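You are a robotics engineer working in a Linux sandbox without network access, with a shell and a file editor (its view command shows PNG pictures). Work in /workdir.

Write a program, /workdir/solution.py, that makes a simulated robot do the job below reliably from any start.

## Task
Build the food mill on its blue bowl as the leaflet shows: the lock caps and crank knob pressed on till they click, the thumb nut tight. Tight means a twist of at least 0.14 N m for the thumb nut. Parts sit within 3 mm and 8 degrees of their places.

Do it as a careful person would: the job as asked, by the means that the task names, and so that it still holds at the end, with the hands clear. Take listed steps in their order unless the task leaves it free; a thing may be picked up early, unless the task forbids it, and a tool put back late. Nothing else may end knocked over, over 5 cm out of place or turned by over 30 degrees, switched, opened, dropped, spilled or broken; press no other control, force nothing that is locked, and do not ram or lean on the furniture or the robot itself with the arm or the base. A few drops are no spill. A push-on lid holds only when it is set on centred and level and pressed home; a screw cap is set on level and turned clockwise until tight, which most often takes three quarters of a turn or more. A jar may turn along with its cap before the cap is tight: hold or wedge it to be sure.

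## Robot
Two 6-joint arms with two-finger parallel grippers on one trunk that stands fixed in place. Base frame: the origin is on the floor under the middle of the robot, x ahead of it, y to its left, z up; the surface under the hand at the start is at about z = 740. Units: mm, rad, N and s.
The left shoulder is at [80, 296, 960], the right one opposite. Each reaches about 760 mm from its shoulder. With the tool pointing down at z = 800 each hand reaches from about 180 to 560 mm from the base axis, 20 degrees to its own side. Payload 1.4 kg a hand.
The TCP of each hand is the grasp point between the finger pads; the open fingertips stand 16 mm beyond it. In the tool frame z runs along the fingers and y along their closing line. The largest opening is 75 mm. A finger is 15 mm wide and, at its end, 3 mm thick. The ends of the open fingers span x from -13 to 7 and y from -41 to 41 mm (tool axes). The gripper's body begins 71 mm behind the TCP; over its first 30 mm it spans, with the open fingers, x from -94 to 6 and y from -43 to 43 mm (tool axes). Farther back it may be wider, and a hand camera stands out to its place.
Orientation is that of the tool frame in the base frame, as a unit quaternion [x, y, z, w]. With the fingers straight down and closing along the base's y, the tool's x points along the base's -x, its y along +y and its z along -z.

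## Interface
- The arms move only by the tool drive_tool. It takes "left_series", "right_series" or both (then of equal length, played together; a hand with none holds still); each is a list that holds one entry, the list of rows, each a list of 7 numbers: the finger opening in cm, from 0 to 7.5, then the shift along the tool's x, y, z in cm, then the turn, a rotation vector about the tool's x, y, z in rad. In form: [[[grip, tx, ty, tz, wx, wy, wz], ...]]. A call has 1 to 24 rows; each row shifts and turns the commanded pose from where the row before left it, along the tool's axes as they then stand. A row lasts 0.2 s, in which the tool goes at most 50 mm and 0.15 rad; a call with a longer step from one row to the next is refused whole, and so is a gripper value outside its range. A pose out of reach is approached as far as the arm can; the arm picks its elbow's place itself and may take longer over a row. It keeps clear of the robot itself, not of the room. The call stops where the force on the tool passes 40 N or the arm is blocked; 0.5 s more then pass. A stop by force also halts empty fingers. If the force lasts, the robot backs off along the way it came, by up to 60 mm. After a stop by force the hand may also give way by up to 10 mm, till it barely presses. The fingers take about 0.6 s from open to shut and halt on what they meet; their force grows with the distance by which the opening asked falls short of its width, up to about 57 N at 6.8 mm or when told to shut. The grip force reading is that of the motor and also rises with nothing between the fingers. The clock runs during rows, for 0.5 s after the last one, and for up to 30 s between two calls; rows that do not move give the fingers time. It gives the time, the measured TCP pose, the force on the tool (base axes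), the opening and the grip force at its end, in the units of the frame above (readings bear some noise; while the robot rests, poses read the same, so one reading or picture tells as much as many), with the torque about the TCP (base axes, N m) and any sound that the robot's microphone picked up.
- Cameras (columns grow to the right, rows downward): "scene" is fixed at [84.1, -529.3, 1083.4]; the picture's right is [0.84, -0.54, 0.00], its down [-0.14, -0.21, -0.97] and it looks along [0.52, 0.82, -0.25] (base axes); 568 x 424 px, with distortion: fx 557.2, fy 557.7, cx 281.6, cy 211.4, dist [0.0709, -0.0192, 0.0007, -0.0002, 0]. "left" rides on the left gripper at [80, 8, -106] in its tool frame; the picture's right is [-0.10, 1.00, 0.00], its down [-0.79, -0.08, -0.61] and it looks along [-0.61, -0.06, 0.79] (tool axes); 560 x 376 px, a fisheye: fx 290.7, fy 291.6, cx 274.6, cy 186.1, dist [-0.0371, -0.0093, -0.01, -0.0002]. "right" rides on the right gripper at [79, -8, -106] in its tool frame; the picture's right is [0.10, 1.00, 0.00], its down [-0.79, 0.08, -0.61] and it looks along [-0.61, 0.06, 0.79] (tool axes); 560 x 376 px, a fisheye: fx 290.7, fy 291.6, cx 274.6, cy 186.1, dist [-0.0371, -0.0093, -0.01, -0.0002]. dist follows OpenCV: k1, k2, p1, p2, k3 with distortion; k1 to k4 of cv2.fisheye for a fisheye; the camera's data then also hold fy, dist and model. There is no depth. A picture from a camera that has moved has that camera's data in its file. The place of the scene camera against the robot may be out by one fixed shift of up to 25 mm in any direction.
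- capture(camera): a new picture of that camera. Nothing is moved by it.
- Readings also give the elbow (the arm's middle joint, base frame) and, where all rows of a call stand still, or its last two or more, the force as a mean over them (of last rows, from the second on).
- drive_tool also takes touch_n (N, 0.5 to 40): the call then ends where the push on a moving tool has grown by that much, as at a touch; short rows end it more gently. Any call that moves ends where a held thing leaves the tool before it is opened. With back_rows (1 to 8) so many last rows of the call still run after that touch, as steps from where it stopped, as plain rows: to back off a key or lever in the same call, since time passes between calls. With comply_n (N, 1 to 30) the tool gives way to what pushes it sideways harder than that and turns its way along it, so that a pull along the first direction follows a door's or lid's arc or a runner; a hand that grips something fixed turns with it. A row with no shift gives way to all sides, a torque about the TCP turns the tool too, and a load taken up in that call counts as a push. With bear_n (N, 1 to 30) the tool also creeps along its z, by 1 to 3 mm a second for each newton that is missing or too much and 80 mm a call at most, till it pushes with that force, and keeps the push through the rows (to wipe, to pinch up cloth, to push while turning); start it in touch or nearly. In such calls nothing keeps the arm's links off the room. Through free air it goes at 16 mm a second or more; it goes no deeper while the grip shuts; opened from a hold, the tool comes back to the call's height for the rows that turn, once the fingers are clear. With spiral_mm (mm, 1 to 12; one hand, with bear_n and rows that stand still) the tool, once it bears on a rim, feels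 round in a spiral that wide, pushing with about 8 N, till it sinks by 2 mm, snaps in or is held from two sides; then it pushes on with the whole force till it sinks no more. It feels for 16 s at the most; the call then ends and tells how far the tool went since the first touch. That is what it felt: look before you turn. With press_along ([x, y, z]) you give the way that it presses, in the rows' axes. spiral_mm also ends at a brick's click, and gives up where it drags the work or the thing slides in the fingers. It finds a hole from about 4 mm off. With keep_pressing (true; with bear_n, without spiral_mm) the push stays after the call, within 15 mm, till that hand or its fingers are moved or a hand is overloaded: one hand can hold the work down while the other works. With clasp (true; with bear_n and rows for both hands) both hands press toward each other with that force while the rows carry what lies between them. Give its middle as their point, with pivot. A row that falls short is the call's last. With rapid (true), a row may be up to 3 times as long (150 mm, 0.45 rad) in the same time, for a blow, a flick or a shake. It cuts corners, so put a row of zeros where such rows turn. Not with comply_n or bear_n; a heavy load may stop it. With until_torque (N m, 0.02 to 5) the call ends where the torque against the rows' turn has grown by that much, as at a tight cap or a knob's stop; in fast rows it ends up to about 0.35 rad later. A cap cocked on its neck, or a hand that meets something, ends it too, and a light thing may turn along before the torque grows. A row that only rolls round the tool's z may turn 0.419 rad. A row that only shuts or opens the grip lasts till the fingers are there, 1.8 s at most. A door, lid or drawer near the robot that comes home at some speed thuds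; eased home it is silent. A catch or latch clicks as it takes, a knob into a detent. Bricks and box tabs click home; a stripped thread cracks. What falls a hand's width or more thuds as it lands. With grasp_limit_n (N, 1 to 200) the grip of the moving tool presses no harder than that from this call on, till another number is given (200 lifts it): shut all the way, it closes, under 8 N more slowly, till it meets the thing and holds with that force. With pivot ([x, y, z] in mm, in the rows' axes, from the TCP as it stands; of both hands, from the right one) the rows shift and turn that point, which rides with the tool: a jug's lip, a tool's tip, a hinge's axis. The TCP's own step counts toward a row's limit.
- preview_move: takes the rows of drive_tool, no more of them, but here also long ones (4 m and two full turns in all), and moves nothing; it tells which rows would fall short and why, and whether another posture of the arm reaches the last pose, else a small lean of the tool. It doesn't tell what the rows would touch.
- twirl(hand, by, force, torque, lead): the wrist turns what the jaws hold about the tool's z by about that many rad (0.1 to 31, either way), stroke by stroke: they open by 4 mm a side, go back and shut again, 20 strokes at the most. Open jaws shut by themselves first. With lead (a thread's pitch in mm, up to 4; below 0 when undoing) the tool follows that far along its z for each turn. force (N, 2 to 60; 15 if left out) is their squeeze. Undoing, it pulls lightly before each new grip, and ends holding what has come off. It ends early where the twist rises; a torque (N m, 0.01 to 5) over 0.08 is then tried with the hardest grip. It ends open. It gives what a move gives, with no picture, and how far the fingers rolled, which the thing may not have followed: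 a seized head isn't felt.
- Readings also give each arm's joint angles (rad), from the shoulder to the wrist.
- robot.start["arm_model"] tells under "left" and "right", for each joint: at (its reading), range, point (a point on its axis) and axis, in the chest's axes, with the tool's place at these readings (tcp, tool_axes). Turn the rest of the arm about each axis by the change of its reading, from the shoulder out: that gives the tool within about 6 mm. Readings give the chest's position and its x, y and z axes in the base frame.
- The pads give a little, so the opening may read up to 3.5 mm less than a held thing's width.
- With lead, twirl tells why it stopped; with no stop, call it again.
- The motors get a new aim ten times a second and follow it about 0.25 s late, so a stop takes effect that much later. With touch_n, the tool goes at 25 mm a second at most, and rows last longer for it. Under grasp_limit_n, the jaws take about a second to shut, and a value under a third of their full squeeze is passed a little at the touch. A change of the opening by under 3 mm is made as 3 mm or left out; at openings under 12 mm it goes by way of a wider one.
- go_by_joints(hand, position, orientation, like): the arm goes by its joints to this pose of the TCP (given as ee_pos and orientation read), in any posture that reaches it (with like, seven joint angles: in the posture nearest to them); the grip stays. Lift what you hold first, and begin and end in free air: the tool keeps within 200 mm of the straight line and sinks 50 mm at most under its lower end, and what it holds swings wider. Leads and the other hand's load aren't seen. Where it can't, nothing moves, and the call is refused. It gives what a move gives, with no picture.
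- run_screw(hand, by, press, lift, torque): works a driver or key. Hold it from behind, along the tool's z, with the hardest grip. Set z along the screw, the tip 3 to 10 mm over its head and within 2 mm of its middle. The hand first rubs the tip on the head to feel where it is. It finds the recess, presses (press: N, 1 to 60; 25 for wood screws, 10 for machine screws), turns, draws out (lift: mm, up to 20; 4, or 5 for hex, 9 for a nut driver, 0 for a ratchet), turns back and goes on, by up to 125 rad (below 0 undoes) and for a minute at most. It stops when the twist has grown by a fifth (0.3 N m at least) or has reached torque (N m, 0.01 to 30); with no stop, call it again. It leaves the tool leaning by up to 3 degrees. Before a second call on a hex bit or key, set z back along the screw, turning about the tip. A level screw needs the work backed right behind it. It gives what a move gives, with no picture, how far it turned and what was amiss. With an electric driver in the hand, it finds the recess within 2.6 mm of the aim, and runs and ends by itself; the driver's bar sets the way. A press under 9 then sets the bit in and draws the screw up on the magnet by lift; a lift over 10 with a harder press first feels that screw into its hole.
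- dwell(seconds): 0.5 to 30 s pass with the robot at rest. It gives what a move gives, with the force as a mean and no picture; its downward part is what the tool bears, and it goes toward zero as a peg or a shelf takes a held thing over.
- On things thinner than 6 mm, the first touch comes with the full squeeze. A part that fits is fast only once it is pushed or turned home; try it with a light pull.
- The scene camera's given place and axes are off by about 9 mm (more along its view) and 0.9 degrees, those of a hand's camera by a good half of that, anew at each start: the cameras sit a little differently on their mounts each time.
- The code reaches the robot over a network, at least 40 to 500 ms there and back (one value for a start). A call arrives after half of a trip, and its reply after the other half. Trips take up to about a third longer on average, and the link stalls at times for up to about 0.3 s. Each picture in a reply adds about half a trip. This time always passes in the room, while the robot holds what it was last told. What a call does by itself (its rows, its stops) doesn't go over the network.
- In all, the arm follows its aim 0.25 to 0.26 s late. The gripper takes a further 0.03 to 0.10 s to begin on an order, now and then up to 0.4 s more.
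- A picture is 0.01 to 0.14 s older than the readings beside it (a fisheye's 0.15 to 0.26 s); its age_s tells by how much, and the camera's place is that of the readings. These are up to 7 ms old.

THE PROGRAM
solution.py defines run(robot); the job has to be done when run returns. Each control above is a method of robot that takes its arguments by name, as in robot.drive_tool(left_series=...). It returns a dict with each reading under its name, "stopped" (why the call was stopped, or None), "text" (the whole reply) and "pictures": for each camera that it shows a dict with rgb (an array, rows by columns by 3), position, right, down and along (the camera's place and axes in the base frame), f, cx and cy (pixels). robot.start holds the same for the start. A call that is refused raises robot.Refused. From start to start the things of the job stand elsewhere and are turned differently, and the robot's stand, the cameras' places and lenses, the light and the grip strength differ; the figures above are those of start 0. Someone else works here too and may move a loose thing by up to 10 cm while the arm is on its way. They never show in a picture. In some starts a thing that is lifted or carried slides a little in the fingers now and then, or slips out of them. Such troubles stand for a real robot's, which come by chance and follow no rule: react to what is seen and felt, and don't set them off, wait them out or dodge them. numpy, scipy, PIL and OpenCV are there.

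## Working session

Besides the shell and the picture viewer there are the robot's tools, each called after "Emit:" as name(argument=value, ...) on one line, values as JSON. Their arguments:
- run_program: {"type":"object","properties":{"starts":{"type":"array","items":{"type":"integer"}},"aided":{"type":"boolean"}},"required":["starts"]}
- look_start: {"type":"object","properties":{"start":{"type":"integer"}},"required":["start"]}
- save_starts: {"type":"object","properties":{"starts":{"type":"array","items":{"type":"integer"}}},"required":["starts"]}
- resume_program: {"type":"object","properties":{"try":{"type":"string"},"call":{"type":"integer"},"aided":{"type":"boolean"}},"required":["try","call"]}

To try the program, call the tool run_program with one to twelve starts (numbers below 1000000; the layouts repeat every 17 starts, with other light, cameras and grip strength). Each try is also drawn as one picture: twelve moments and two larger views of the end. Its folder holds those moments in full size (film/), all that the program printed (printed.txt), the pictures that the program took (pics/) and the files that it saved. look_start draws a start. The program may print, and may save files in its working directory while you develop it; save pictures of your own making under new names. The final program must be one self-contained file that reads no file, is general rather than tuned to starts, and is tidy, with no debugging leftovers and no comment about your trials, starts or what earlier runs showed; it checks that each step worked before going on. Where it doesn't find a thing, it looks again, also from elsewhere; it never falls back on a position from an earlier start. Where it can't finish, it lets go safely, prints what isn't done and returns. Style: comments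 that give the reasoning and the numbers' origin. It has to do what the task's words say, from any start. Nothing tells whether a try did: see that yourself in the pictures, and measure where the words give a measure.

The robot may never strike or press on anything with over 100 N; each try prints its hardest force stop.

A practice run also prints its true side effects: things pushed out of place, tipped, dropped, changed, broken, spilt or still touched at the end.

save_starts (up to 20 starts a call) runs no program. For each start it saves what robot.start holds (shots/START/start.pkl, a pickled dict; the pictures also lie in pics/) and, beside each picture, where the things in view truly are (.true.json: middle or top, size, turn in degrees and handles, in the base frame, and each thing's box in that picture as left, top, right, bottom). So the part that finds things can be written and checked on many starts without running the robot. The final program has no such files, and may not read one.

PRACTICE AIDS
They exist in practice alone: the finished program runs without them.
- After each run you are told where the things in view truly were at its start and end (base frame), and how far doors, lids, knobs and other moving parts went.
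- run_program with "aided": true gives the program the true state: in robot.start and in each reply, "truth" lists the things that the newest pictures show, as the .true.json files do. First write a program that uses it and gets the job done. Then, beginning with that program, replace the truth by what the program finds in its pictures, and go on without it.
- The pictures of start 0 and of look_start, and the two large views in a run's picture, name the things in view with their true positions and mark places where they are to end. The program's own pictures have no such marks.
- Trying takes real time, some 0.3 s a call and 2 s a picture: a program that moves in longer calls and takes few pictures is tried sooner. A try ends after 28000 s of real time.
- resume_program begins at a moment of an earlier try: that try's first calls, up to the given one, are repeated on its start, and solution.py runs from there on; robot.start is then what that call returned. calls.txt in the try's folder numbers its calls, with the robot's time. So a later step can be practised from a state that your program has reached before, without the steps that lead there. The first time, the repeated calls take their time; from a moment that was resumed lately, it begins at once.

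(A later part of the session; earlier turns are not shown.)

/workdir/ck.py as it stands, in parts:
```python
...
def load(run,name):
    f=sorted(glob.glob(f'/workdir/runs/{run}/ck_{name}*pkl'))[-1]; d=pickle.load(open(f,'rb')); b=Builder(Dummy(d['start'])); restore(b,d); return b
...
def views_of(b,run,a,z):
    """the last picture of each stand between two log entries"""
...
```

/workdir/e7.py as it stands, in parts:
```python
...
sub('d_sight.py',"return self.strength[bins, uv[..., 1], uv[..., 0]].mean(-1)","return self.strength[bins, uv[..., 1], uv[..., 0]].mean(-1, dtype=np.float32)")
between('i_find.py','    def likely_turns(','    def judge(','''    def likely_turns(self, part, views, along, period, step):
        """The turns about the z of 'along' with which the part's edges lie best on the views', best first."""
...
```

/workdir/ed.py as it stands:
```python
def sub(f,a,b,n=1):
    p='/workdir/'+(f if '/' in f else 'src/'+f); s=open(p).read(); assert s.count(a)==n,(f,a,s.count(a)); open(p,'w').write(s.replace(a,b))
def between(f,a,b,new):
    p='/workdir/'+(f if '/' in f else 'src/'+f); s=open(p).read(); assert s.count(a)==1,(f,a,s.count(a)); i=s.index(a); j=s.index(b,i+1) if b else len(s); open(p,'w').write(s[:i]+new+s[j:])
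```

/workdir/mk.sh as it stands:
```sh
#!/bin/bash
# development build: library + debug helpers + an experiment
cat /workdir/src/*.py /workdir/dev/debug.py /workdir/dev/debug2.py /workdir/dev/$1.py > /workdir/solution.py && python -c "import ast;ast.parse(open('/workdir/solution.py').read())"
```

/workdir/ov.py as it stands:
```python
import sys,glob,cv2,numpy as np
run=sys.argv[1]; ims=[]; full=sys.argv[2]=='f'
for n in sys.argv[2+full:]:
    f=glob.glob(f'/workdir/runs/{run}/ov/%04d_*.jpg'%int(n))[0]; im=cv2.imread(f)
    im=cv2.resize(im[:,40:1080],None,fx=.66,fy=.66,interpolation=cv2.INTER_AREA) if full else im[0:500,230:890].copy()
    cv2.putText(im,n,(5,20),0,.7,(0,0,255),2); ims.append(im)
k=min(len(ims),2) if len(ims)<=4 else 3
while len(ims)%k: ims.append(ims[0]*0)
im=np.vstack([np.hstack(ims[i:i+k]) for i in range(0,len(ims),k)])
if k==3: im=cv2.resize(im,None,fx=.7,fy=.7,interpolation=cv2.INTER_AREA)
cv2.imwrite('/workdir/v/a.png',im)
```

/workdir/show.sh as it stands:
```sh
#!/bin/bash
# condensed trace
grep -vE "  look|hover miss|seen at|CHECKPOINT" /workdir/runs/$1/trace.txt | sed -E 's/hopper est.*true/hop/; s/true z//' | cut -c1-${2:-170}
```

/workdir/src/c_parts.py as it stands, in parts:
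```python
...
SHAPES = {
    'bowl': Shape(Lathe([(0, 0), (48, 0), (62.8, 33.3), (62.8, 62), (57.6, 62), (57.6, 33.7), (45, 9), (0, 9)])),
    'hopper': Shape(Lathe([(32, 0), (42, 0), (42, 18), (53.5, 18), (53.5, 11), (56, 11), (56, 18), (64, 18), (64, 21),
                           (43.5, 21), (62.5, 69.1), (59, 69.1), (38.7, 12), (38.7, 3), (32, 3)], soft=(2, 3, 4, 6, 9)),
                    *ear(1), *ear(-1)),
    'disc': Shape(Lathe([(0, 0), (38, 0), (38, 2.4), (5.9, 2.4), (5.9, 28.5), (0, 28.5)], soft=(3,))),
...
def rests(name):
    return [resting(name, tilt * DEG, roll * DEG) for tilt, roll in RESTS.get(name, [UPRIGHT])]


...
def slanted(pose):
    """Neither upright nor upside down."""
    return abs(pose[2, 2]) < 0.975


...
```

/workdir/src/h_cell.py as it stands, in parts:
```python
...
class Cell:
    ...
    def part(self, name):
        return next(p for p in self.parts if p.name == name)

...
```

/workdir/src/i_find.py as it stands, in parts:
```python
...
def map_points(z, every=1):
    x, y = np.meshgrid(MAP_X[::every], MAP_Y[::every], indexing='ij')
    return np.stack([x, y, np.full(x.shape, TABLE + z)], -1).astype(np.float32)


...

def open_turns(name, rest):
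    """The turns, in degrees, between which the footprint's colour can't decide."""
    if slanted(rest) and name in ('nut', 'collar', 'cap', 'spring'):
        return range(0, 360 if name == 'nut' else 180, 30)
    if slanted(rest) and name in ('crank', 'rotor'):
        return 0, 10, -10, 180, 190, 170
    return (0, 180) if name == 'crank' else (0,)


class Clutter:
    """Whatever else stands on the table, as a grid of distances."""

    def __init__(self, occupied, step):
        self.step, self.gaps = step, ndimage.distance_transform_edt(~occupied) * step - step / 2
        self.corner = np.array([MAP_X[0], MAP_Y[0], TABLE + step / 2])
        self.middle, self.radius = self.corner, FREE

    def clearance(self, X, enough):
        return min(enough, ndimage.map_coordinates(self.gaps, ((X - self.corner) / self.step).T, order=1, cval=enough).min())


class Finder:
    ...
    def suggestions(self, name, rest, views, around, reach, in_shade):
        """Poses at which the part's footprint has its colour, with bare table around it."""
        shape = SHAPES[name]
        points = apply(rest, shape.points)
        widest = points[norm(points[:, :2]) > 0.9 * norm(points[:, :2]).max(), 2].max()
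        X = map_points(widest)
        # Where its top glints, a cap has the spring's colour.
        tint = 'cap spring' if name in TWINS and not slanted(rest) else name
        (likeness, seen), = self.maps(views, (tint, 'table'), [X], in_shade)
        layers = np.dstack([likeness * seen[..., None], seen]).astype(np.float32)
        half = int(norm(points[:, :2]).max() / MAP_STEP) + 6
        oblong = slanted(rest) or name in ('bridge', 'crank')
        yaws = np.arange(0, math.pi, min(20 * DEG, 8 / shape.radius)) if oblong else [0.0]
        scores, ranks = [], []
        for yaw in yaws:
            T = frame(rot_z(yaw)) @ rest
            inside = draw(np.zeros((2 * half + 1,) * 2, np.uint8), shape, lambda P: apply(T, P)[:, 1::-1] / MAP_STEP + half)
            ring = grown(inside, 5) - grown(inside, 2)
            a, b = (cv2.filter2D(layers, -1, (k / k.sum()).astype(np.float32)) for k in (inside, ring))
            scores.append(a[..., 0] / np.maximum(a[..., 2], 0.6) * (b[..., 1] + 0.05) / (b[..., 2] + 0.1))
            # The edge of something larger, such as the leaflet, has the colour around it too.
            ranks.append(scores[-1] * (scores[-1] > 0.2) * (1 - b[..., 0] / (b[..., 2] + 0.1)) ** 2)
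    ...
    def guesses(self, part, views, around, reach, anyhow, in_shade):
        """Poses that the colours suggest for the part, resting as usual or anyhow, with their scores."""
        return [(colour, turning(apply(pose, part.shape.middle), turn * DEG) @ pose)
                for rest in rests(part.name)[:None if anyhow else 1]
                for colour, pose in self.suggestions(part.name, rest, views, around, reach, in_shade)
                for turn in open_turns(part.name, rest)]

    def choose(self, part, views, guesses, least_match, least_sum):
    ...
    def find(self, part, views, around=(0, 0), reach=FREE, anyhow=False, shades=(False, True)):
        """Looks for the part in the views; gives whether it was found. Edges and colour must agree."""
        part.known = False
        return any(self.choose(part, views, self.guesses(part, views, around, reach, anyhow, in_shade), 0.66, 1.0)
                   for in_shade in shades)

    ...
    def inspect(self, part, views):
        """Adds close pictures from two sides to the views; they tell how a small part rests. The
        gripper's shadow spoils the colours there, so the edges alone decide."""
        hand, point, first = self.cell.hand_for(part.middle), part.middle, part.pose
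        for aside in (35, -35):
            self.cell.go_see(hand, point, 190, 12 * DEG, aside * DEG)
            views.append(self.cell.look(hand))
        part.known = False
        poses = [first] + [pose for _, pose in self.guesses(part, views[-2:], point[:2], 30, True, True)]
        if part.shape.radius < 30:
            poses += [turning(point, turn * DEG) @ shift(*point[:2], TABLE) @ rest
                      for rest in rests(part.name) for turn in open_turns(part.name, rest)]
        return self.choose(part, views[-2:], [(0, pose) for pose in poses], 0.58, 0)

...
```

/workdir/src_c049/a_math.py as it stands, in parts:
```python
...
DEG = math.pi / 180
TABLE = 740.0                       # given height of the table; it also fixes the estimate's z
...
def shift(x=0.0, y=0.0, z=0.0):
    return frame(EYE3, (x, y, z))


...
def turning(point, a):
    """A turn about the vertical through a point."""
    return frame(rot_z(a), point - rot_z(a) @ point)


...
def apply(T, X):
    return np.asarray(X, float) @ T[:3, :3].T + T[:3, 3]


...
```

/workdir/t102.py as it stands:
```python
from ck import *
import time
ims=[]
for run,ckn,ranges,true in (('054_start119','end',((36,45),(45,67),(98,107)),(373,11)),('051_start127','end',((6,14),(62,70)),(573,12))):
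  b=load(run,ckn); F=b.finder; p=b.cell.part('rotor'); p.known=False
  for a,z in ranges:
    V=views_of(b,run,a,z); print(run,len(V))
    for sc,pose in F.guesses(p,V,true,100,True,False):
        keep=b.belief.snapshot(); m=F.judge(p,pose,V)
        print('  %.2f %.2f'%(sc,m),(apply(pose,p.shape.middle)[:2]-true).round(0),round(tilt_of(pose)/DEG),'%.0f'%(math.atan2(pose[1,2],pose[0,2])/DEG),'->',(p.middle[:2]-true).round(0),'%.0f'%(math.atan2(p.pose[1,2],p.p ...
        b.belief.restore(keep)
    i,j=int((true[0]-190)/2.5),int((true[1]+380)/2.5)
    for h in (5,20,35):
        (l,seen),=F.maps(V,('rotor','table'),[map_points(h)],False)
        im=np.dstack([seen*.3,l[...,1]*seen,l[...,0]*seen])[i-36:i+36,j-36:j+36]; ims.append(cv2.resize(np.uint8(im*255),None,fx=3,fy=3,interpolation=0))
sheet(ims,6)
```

View /workdir/v/a.png

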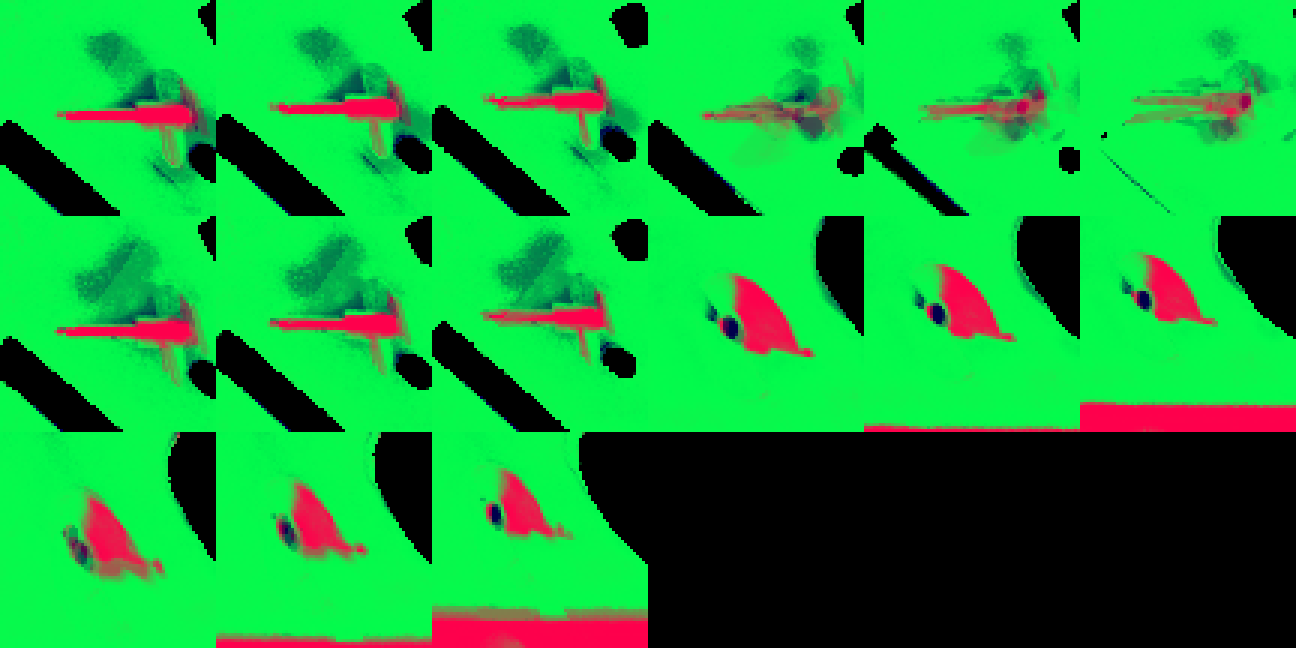

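```bash
cd /workdir; cat > e10.py <<'E'
from ed import *
sub('i_find.py',"""        X = map_points(widest)
""","""        X = map_points(min(widest, 22) if slanted(rest) else widest)
""")
sub('i_find.py',"""        yaws = np.arange(0, math.pi, min(20 * DEG, 8 / shape.radius)) if oblong else [0.0]
""","""        lopsided = slanted(rest) and name in ('crank', 'rotor')
        yaws = np.arange(0, math.pi * (1 + lopsided), min(20 * DEG, 8 / shape.radius)) if oblong else [0.0]
""")
E
python e10.py; sed -i "s/        print('  %.2f/        if m>.5 or norm(apply(pose,p.shape.middle)[:2]-true)<15: print('  %.2f/" t102.py; timeout 400 python t102.py;  cat > t104.py <<'E'
from ck import *
run='048_start120'; b=load(run,'9_745'); F=b.finder; p=b.cell.part('crank')
print(F.find(p,views_of(b,run,751,761),(379,393),200,True),p.middle)
E
python t104.py
```

```text
054_start119 3
  0.41 0.39 [ 2. 12.] 109 -92 -> [ 4. 19.] -90
  0.41 0.72 [ 2. 12.] 109 -82 -> [ 0. -0.] -83
  0.41 0.40 [ 2. 11.] 109 -102 -> [ 3. 19.] -93
  0.41 0.40 [ 2. 12.] 109 88 -> [-4. 13.] 82
  0.41 0.38 [ 2. 12.] 109 98 -> [ 2. 12.] 98
  0.41 0.39 [ 2. 12.] 109 78 -> [ 2. 12.] 78
054_start119 8
  0.29 0.72 [2. 4.] 109 -92 -> [-0.  1.] -83
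  0.29 0.73 [2. 4.] 109 -82 -> [-0.  0.] -83
  0.29 0.73 [2. 4.] 109 -102 -> [-1.  1.] -83
  0.29 0.35 [2. 4.] 109 88 -> [2. 4.] 88
  0.29 0.35 [2. 4.] 109 98 -> [2. 4.] 98
  0.29 0.32 [2. 4.] 109 78 -> [2. 4.] 78
054_start119 3
  0.43 0.57 [ 2. 12.] 109 -92 -> [-2. -1.] -86
  0.43 0.58 [ 2. 12.] 109 -82 -> [-2. -1.] -87
  0.43 0.69 [ 2. 11.] 109 -102 -> [-1.  0.] -83
  0.43 0.43 [ 2. 12.] 109 88 -> [ 2. 12.] 88
  0.43 0.36 [ 2. 12.] 109 98 -> [ 2. 12.] 98
  0.43 0.40 [ 2. 12.] 109 78 -> [-3. 24.] 79
051_start127 3
  0.43 0.30 [-13.  -4.] 0 0 -> [-13.  -4.] 0
  0.51 0.74 [ 7. 23.] 109 67 -> [0. 1.] 61
  0.51 0.74 [ 7. 23.] 109 57 -> [0. 1.] 61
051_start127 3
  0.41 0.30 [-8. -2.] 0 0 -> [-8. -2.] 0
True [405.17 452.4  749.92]
```

```bash
cd /workdir; cat > e10.py <<'E'
from ed import *
between('i_find.py',"def open_turns(","class Clutter",'''def variants(name, pose):
    """The poses about this one between which the footprint's colour can't decide."""
    turns, slides = (0, 180) if name == 'crank' else (0,), (0,)
    if slanted(pose) and name in ('nut', 'collar', 'cap', 'spring'):
        turns = range(0, 360 if name == 'nut' else 180, 30)
    elif slanted(pose) and name in ('crank', 'rotor'):
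        turns = [turn + off for turn in turns for off in (0, 10, -10)]
        # Seen from their underside, the rotor's upright blades seem to lie farther toward its tip.
        slides = (0, -11, -22) if name == 'rotor' else (0,)
    middle, along = apply(pose, SHAPES[name].middle), pose[:3, 2] * (1, 1, 0)
    return [shift(*slide * along) @ turning(middle, turn * DEG) @ pose for turn in turns for slide in slides]


''')
sub('i_find.py',"""        return [(colour, turning(apply(pose, part.shape.middle), turn * DEG) @ pose)
                for rest in rests(part.name)[:None if anyhow else 1]
                for colour, pose in self.suggestions(part.name, rest, views, around, reach, in_shade)
                for turn in open_turns(part.name, rest)]
""","""        return [(colour, variant)
                for rest in rests(part.name)[:None if anyhow else 1]
                for colour, pose in self.suggestions(part.name, rest, views, around, reach, in_shade)
                for variant in variants(part.name, pose)]
""")
sub('i_find.py',"""            poses += [turning(point, turn * DEG) @ shift(*point[:2], TABLE) @ rest
                      for rest in rests(part.name) for turn in open_turns(part.name, rest)]
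""","""            poses += [pose for rest in rests(part.name) for pose in variants(part.name, shift(*point[:2], TABLE) @ rest)]
""")
E
python e10.py; timeout 500 python t102.py | grep -vE " 0\.[2-4]. \["; python t104.py
```

```text
054_start119 3
  0.41 0.72 [ 2. 12.] 109 -82 -> [ 0. -0.] -83
054_start119 8
  0.29 0.72 [2. 4.] 109 -92 -> [-0.  1.] -83
  0.29 0.72 [ 2. 14.] 109 -92 -> [-1.  1.] -83
  0.29 0.74 [ 3. 25.] 109 -92 -> [-1.  1.] -83
  0.29 0.73 [2. 4.] 109 -82 -> [-0.  0.] -83
  0.29 0.73 [2. 4.] 109 -102 -> [-1.  1.] -83
  0.29 0.73 [ 2. 14.] 109 -102 -> [-1.  1.] -83
  0.29 0.72 [ 3. 25.] 109 -102 -> [-1.  1.] -83
054_start119 3
  0.43 0.57 [ 2. 12.] 109 -92 -> [-2. -1.] -86
  0.43 0.58 [ 2. 12.] 109 -82 -> [-2. -1.] -87
  0.43 0.72 [ 2. 22.] 109 -82 -> [ 0. -0.] -83
  0.43 0.69 [ 2. 11.] 109 -102 -> [-1.  0.] -83
051_start127 3
  0.51 0.74 [ 7. 23.] 109 67 -> [0. 1.] 61
  0.51 0.53 [ 3. 13.] 109 67 -> [-0. -1.] 63
  0.51 0.74 [-1.  4.] 109 67 -> [0. 1.] 61
  0.51 0.67 [ 3. 13.] 109 77 -> [0. 3.] 63
  0.51 0.74 [-1.  4.] 109 77 -> [0. 1.] 61
  0.51 0.74 [ 7. 23.] 109 57 -> [0. 1.] 61
  0.51 0.71 [ 3. 13.] 109 57 -> [1. 1.] 61
  0.51 0.72 [-1.  4.] 109 57 -> [0. 0.] 61
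051_start127 3
  0.48 0.75 [ 5. 11.] 109 67 -> [ 2. -0.] 60
  0.48 0.75 [1. 1.] 109 67 -> [ 1. -1.] 61
  0.48 0.51 [ 5. 11.] 109 77 -> [4. 3.] 61
  0.48 0.50 [1. 1.] 109 77 -> [-0. -0.] 63
  0.48 0.73 [ 5. 11.] 109 57 -> [ 2. -0.] 60
  0.48 0.75 [1. 1.] 109 57 -> [ 2. -1.] 60
True [405.17 452.4  749.92]
```

```bash
cd /workdir; echo 1 > count.txt; ./mk.sh res
```

```text
(no output)
```

Emit:
resume_program(try="048_start127", call=326, aided=true)

```text
start 127: the program ran to its end; ended at 651 s after 161 calls; force stops 0; side effects: none; picture: runs/055_start127/film.png
truly, at the start (base frame, mm): mill bowl middle [514.0, 116.0, 771.0], turned -92.0 degrees; mill hopper middle [561.0, 349.0, 786.0], turned -138.0 degrees; sieve disc middle [570.0, -169.0, 754.0], turned 142.0 degrees; mill rotor middle [564.0, -33.0, 790.0], turned -40.0 degrees; rotor spring middle [423.0, -223.0, 750.0], turned 115.0 degrees; spring collar middle [301.0, -192.0, 745.0], turned 59.0 degrees; mill bridge middle [399.0, -77.0, 745.0], turned 37.0 degrees; mill crank middle [345.0, 335.0, 753.0], turned -126.0 degrees; lock cap middle [474.0, 242.0, 748.0], turned -11.0 degrees; lock cap middle [305.0, 142.0, 748.0], turned -88.0 degrees; thumb nut middle [343.0, 16.0, 751.0], turned 59.0 degrees; crank knob middle [387.0, 216.0, 751.0], turned -70.0 degrees; red tin lid middle [324.0, -306.0, 746.0], turned -91.0 degrees; annatto tin middle [409.0, -307.0, 764.0], turned -91.0 degrees; orange tin lid middle [322.0, -386.0, 746.0], turned -91.0 degrees; thyme tin middle [407.0, -387.0, 764.0], turned -91.0 degrees
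truly, at the end (base frame, mm): mill bowl middle [514.0, 116.0, 771.0], turned -92.0 degrees; mill hopper middle [513.0, 116.0, 830.0], turned 176.0 degrees; sieve disc middle [512.0, 117.0, 801.0], turned -135.0 degrees; mill rotor middle [573.0, 15.0, 758.0], turned 37.0 degrees; rotor spring middle [423.0, -223.0, 750.0], turned 115.0 degrees; spring collar middle [301.0, -192.0, 745.0], turned 59.0 degrees; mill bridge middle [399.0, -77.0, 745.0], turned 37.0 degrees; mill crank middle [345.0, 335.0, 753.0], turned -126.0 degrees; lock cap middle [474.0, 242.0, 748.0], turned -11.0 degrees; lock cap middle [305.0, 142.0, 748.0], turned -88.0 degrees; thumb nut middle [343.0, 16.0, 751.0], turned 59.0 degrees; crank knob middle [387.0, 216.0, 751.0], turned -70.0 degrees; orange tin lid middle [322.0, -386.0, 746.0], turned -91.0 degrees; green tin lid middle [321.0, -466.0, 746.0], turned -91.0 degrees; thyme tin middle [407.0, -387.0, 764.0], turned -91.0 degrees; chili tin middle [406.0, -467.0, 764.0], turned -91.0 degrees
Setback: the rotor is not where it was seen.
Setback: there is no way to hold the rotor.
Setback: there is no way to hold the rotor.
FAILED rotor
```

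Emit:
resume_program(try="048_start120", call=1014, aided=true)

```text
start 120: the program ran to its end; ended at 1350 s after 230 calls; force stops 0; side effects: none; picture: runs/056_start120/film.png
truly, at the start (base frame, mm): mill bowl middle [517.0, 151.0, 771.0], turned -95.0 degrees; mill hopper middle [565.0, 402.0, 786.0], turned 151.0 degrees; sieve disc middle [661.0, -114.0, 754.0], turned 120.0 degrees; mill rotor middle [565.0, -28.0, 790.0], turned -34.0 degrees; rotor spring middle [371.0, 309.0, 750.0], turned 60.0 degrees; spring collar middle [420.0, 287.0, 745.0], turned -24.0 degrees; mill bridge middle [427.0, -141.0, 745.0], turned 49.0 degrees; mill crank middle [360.0, 448.0, 753.0], turned -118.0 degrees; lock cap middle [476.0, 21.0, 748.0], turned 60.0 degrees; lock cap middle [336.0, 255.0, 748.0], turned 20.0 degrees; thumb nut middle [386.0, -106.0, 751.0], turned -135.0 degrees; crank knob middle [358.0, 53.0, 751.0], turned 75.0 degrees; red tin lid middle [359.0, -271.0, 746.0], turned -91.0 degrees; annatto tin middle [444.0, -272.0, 764.0], turned -91.0 degrees; orange tin lid middle [358.0, -351.0, 746.0], turned -91.0 degrees; thyme tin middle [443.0, -352.0, 764.0], turned -91.0 degrees
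truly, at the end (base frame, mm): mill bowl middle [517.0, 150.0, 771.0], turned -95.0 degrees; mill hopper middle [516.0, 151.0, 830.0], turned 133.0 degrees; sieve disc middle [516.0, 151.0, 801.0], turned 163.0 degrees; mill rotor middle [516.0, 150.0, 840.0], turned -16.0 degrees; rotor spring middle [517.0, 151.0, 834.0], turned 47.0 degrees; spring collar middle [516.0, 151.0, 849.0], turned -39.0 degrees; mill bridge middle [516.0, 151.0, 860.0], turned -47.0 degrees; mill crank middle [540.0, 144.0, 879.0], turned -16.0 degrees; lock cap middle [466.0, 204.0, 873.0], turned 72.0 degrees; lock cap middle [566.0, 97.0, 873.0], turned 18.0 degrees; thumb nut middle [386.0, -106.0, 751.0], turned -135.0 degrees; crank knob middle [358.0, 53.0, 751.0], turned 75.0 degrees; green tin lid middle [356.0, -431.0, 746.0], turned -91.0 degrees; orange tin lid middle [358.0, -351.0, 746.0], turned -91.0 degrees; chili tin middle [441.0, -432.0, 764.0], turned -91.0 degrees; thyme tin middle [443.0, -352.0, 764.0], turned -91.0 degrees
Setback: the left arm was stopped: stopped in row 21 (left hand): the held thing left the tool; the commanded pose is now the measured one.
```

Emit:
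resume_program(try="048_start128", call=790, aided=true)

```text
start 128: the program ran to its end; ended at 1187 s after 325 calls; force stops 0; side effects: none; picture: runs/057_start128/film.png
truly, at the start (base frame, mm): mill bowl middle [490.0, 76.0, 771.0], turned -91.0 degrees; mill hopper middle [518.0, 280.0, 786.0], turned -79.0 degrees; sieve disc middle [587.0, -210.0, 754.0], turned 17.0 degrees; mill rotor middle [350.0, -18.0, 790.0], turned 109.0 degrees; rotor spring middle [518.0, -112.0, 750.0], turned 147.0 degrees; spring collar middle [265.0, 171.0, 745.0], turned 112.0 degrees; mill bridge middle [334.0, -214.0, 745.0], turned 8.0 degrees; mill crank middle [355.0, 346.0, 753.0], turned -139.0 degrees; lock cap middle [338.0, 244.0, 748.0], turned 1.0 degrees; lock cap middle [394.0, -130.0, 748.0], turned -56.0 degrees; thumb nut middle [239.0, -22.0, 751.0], turned 36.0 degrees; crank knob middle [296.0, 93.0, 751.0], turned -89.0 degrees; red tin lid middle [288.0, -341.0, 746.0], turned -91.0 degrees; annatto tin middle [373.0, -343.0, 764.0], turned -91.0 degrees; orange tin lid middle [287.0, -421.0, 746.0], turned -91.0 degrees; thyme tin middle [372.0, -423.0, 764.0], turned -91.0 degrees
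truly, at the end (base frame, mm): mill bowl middle [489.0, 68.0, 771.0], turned -81.0 degrees; mill hopper middle [489.0, 69.0, 830.0], turned -30.0 degrees; sieve disc middle [490.0, 69.0, 801.0], turned 77.0 degrees; mill rotor middle [490.0, 69.0, 840.0], turned 153.0 degrees; rotor spring middle [490.0, 68.0, 834.0], turned -179.0 degrees; spring collar middle [490.0, 68.0, 849.0], turned 151.0 degrees; mill bridge middle [490.0, 69.0, 860.0], turned -30.0 degrees; mill crank middle [355.0, 346.0, 753.0], turned -139.0 degrees; lock cap middle [553.0, 32.0, 873.0], turned -19.0 degrees; lock cap middle [394.0, -130.0, 748.0], turned -56.0 degrees; thyme tin middle [372.0, -423.0, 764.0], turned -91.0 degrees; orange tin lid middle [287.0, -421.0, 746.0], turned -91.0 degrees; annatto tin middle [373.0, -343.0, 764.0], turned -91.0 degrees; red tin lid middle [288.0, -341.0, 746.0], turned -91.0 degrees; chili tin middle [371.0, -503.0, 764.0], turned -91.0 degrees; green tin lid middle [286.0, -501.0, 746.0], turned -91.0 degrees
Setback: the cap sits -6.2 mm high and leans by 6 degrees.
```

```bash
cd /workdir; for r in $(ls runs | tail -3); do echo $r; ./show.sh $r 150 | grep -v WITHDRAW | head -30; done
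```

```text
055_start127
[0] == rotor
[6]  mill hop [513 116 830] y176 t0 z784
[6] SEARCH rotor
[15]  find True rotor est [572.8  12.5 757.9] y33 t108.7 z773.8 true [573  15 758] y37 t109 z704
[21]  pick right pitch 45 rotor est [573.5  11.2 756.9] y-122 t108.9 z772.9 true [573  15 758] y37 t109 z704
[24] SETBACK the rotor is not where it was seen
[32] == rotor
[37]  mill hop [513 116 830] y176 t0 z784
[37] SEARCH rotor
[46]  find True rotor est [572.9  10.6 758.3] y38 t108.6 z774.1 true [573  15 758] y37 t109 z704
[53] SETBACK there is no way to hold the rotor
[61] == rotor
[66]  mill hop [513 116 830] y176 t0 z784
[66] SEARCH rotor
[75]  find True rotor est [573.   10.6 758.7] y38 t108.7 z774.6 true [573  15 758] y37 t109 z704
[82] SETBACK there is no way to hold the rotor
056_start120
[0] == crank
[7]  mill hop [516 151 830] y133 t0 z784
[7] SEARCH crank
[17]  find True crank est [405.5 453.1 749.9] y69 t90.0 z750.9 true [408 454 750] y69 t90 z737
[24]  pick left pitch 39 crank est [404.4 454.2 749.9] y69 t90.0 z750.9 true [408 454 750] y69 t90 z737
[37]  picked left open 9.8 slid [-0.2  0.2 -0.   0.5  0.1 -0.4]
[37]  tight way left 0.64
[38]   !! ['heard: thud', 'stopped in row 21 (left hand): the held thing left the tool; the commanded pose is now the measured one']
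[38] SETBACK the left arm was stopped: stopped in row 21 (left hand): the held thing left the tool; the commanded pose is now the measured one
[46] == crank
[52]  mill hop [516 151 830] y133 t0 z784
[52] SEARCH crank
[60]  find False crank est [461.6 321.3 753. ] y47 t0.0 z740.0 true [342 318 753] y-40 t0 z740
[83]  find True crank est [339.  316.1 753. ] y-40 t0.0 z740.0 true [342 318 753] y-40 t0 z740
[89]  pick left pitch 22 crank est [339.2 316.  753. ] y-40 t0.0 z740.0 true [342 318 753] y-40 t0 z740
[103]  picked left open 21.4 slid [-2.  -0.1  0.3 -0.3  1.2 -0.4]
[138]  lower crank -> 2.2 at [-0.1  1.1  0.1] F [ 0.56 -0.22  7.37]
[145]  left crank est [538.4 140.9 879.2] y-16 t8.2 z869.6 true [540 144 879] y-16 t8 z861 | hop [516 151 830] y133 t0 z784
057_start128
[0] == cap
[6]  mill hop [490  69 830] y-30 t0 z784
[16] SETBACK the cap sits -6.2 mm high and leans by 6 degrees
[24] == cap
[31]  mill hop [490  69 830] y-30 t0 z784
[31] SEARCH cap
[42]  find True cap est [522.9 -30.6 748.3] y-10 t90.0 z748.3 true [524 -26 748] y-103 t89 z736
[55]  pick right pitch 45 cap est [522.3 -30.1 748.3] y-19 t90.0 z748.2 true [524 -26 748] y-103 t89 z736
[68]  picked right open 15.9 slid [-0.2 -1.6 -0.   0.4  0.1 -0.7]
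[75]  lower cap -> 0.7 at [ 1.4 -2.8 -1.3] F [-4.85 -3.01  8.07]
[85]  pick left pitch 30 cap est [359.8  40.8 748.2] y-97 t90.0 z748.2 true [361  44 748] y-178 t89 z736
[99]  picked left open 15.8 slid [-1.5  0.1 -0.6 -0.2 -1.7  0. ]
[105]  lower cap -> 1.0 at [-0.4  0.7 -0.4] F [-2.48  2.97  5.75]
[108] SEARCH cap
[120]  find True cap est [355.9  58.1 748.2] y-1 t0.0 z740.0 true [359  62 748] y-50 t0 z740
[132]  pick left pitch 28 cap est [357.1  59.  748.1] y0 t0.0 z739.9 true [359  62 748] y-50 t0 z740
[143]  picked left open 15.7 slid [ 0.  -0.3  0.8  1.2  0.8 -0. ]
[194]  lower cap -> 2.3 at [-0.9 -0.8  0.8] F [ 2.15 -0.66  4.  ]
[195]   !! ['heard: snap']
[196]  pressed True [[1.72, -1.17, 0.23], [2.15, -0.66, 4.0], [1.17, -0.89, 9.37], [-3.38, 1.89, -1.35]]
[203]  left cap est [551.4  29.  873.3] y30 t0.2 z865.1 true [553  32 873] y-19 t0 z865 | hop [489  69 830] y-30 t0 z784
```

```bash
cd /workdir; sed -n '/\[15\]/,/\[24\] SETB/p' runs/055_start127/trace.txt | cut -c1-150; python ov.py 055_start127 $(ls runs/055_start127/ov | sed -n 3,5p | cut -c1-4 | sed 's/^0*//')
```

```text
[15]  find True rotor est [572.8  12.5 757.9] y33 t108.7 z773.8 true [573  15 758] y37 t109 z704
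[18]   look l bow:0.67 hop:0.85 rot:0.79
[20]   look l bow:0.00! hop:0.82 rot:0.72 bri:0.93
[21]  pick right pitch 45 rotor est [573.5  11.2 756.9] y-122 t108.9 z772.9 true [573  15 758] y37 t109 z704
[24]   look r bow:0.74 hop:0.76 rot:0.43!
[24] SETBACK the rotor is not where it was seen
```

View /workdir/v/a.png

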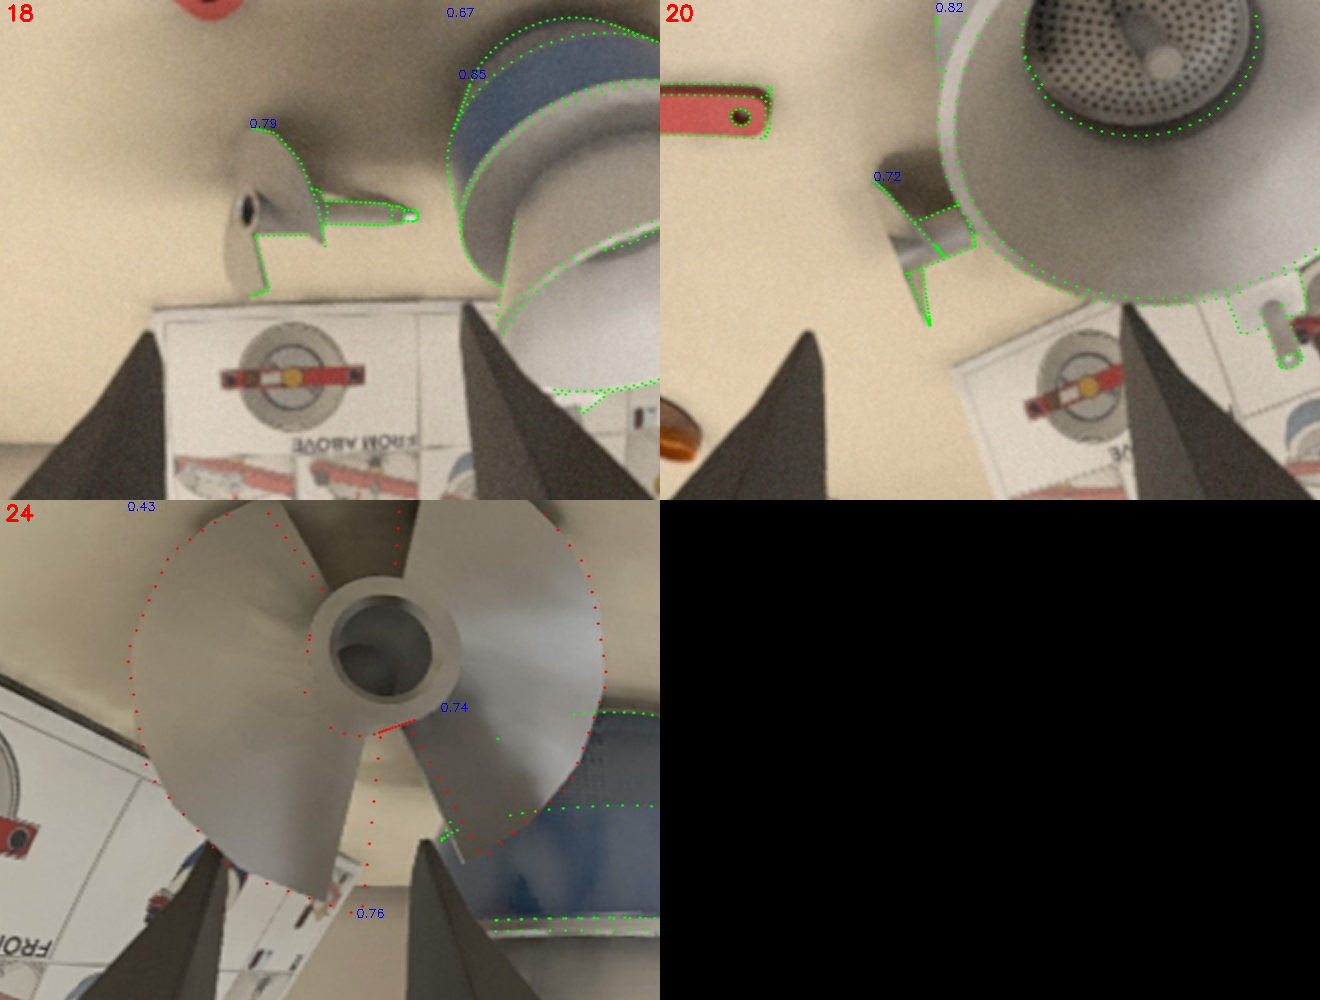

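```bash
cd /workdir && ls && wc -l src/*.py && cat mk.sh && df -h . | tail -1
```

```text
ba.pkl
bak
cases.pkl
ck.py
col.pkl
count.txt
crop.py
dev
dumpfits.py
e1.py
e10.py
e2.py
e3.py
e4.py
e5.py
e6.py
e7.py
e8.py
e9.py
ed.py
elb.pkl
fing.pkl
fric.pkl
lag.py
lg.py
lib.py
m1.txt
m2.txt
mk.sh
mock.py
mock2.py
ov.py
pics
resume.txt
rows.pkl
rp.py
runs
s0.txt
s1.txt
shapefit.py
shots
show.sh
solution.py
src
src_b036
src_b037
src_b038
src_b040
src_b041
src_b043
src_b048
src_c049
start0
t1.py
t10.py
t100.py
t101.py
t102.py
t103.py
t104.py
t11.py
t12.py
t13.py
t14.py
t15.py
t16.py
t17.py
t18.py
t19.py
t2.py
t20.py
t21.py
t22.py
t23.py
t24.py
t25.py
t26.py
t27.py
t28.py
t29.py
t3.py
t30.py
t31.py
t32.py
t33.py
t34.py
t35.py
t36.py
t37.py
t38.py
t39.py
t4.py
t40.py
t41.py
t42.py
t43.py
t44.py
t45.py
t46.py
t47.py
t48.py
t49.py
t5.py
t50.py
t51.py
t52.py
t53.py
t54.py
t55.py
t56.py
t57.py
t58.py
t59.py
t6.py
t60.py
t61.py
t62.py
t63.py
t64.py
t65.py
t66.py
t67.py
t68.py
t69.py
t7.py
t70.py
t71.py
t72.py
t73.py
t74.py
t75.py
t76.py
t77.py
t78.py
t79.py
t8.py
t80.py
t81.py
t82.py
t83.py
t84.py
t85.py
t86.py
t87.py
t88.py
t89.py
t9.py
t90.py
t91.py
t92.py
t93.py
t94.py
t95.py
t96.py
t97.py
t98.py
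t99.py
tab.py
tr.py
tw0.pkl
tw1.pkl
v
   131 src/a_math.py
   172 src/b_solids.py
   151 src/c_parts.py
   188 src/d_sight.py
   101 src/e_kin.py
   209 src/f_belief.py
   204 src/g_hand.py
   279 src/h_cell.py
   412 src/i_find.py
   388 src/j_carry.py
   380 src/k_build.py
   152 src/l_screw.py
  2767 total
#!/bin/bash
# development build: library + debug helpers + an experiment
cat /workdir/src/*.py /workdir/dev/debug.py /workdir/dev/debug2.py /workdir/dev/$1.py > /workdir/solution.py && python -c "import ast;ast.parse(open('/workdir/solution.py').read())"
/dev/vda        252G   39G   43G  48% /
```

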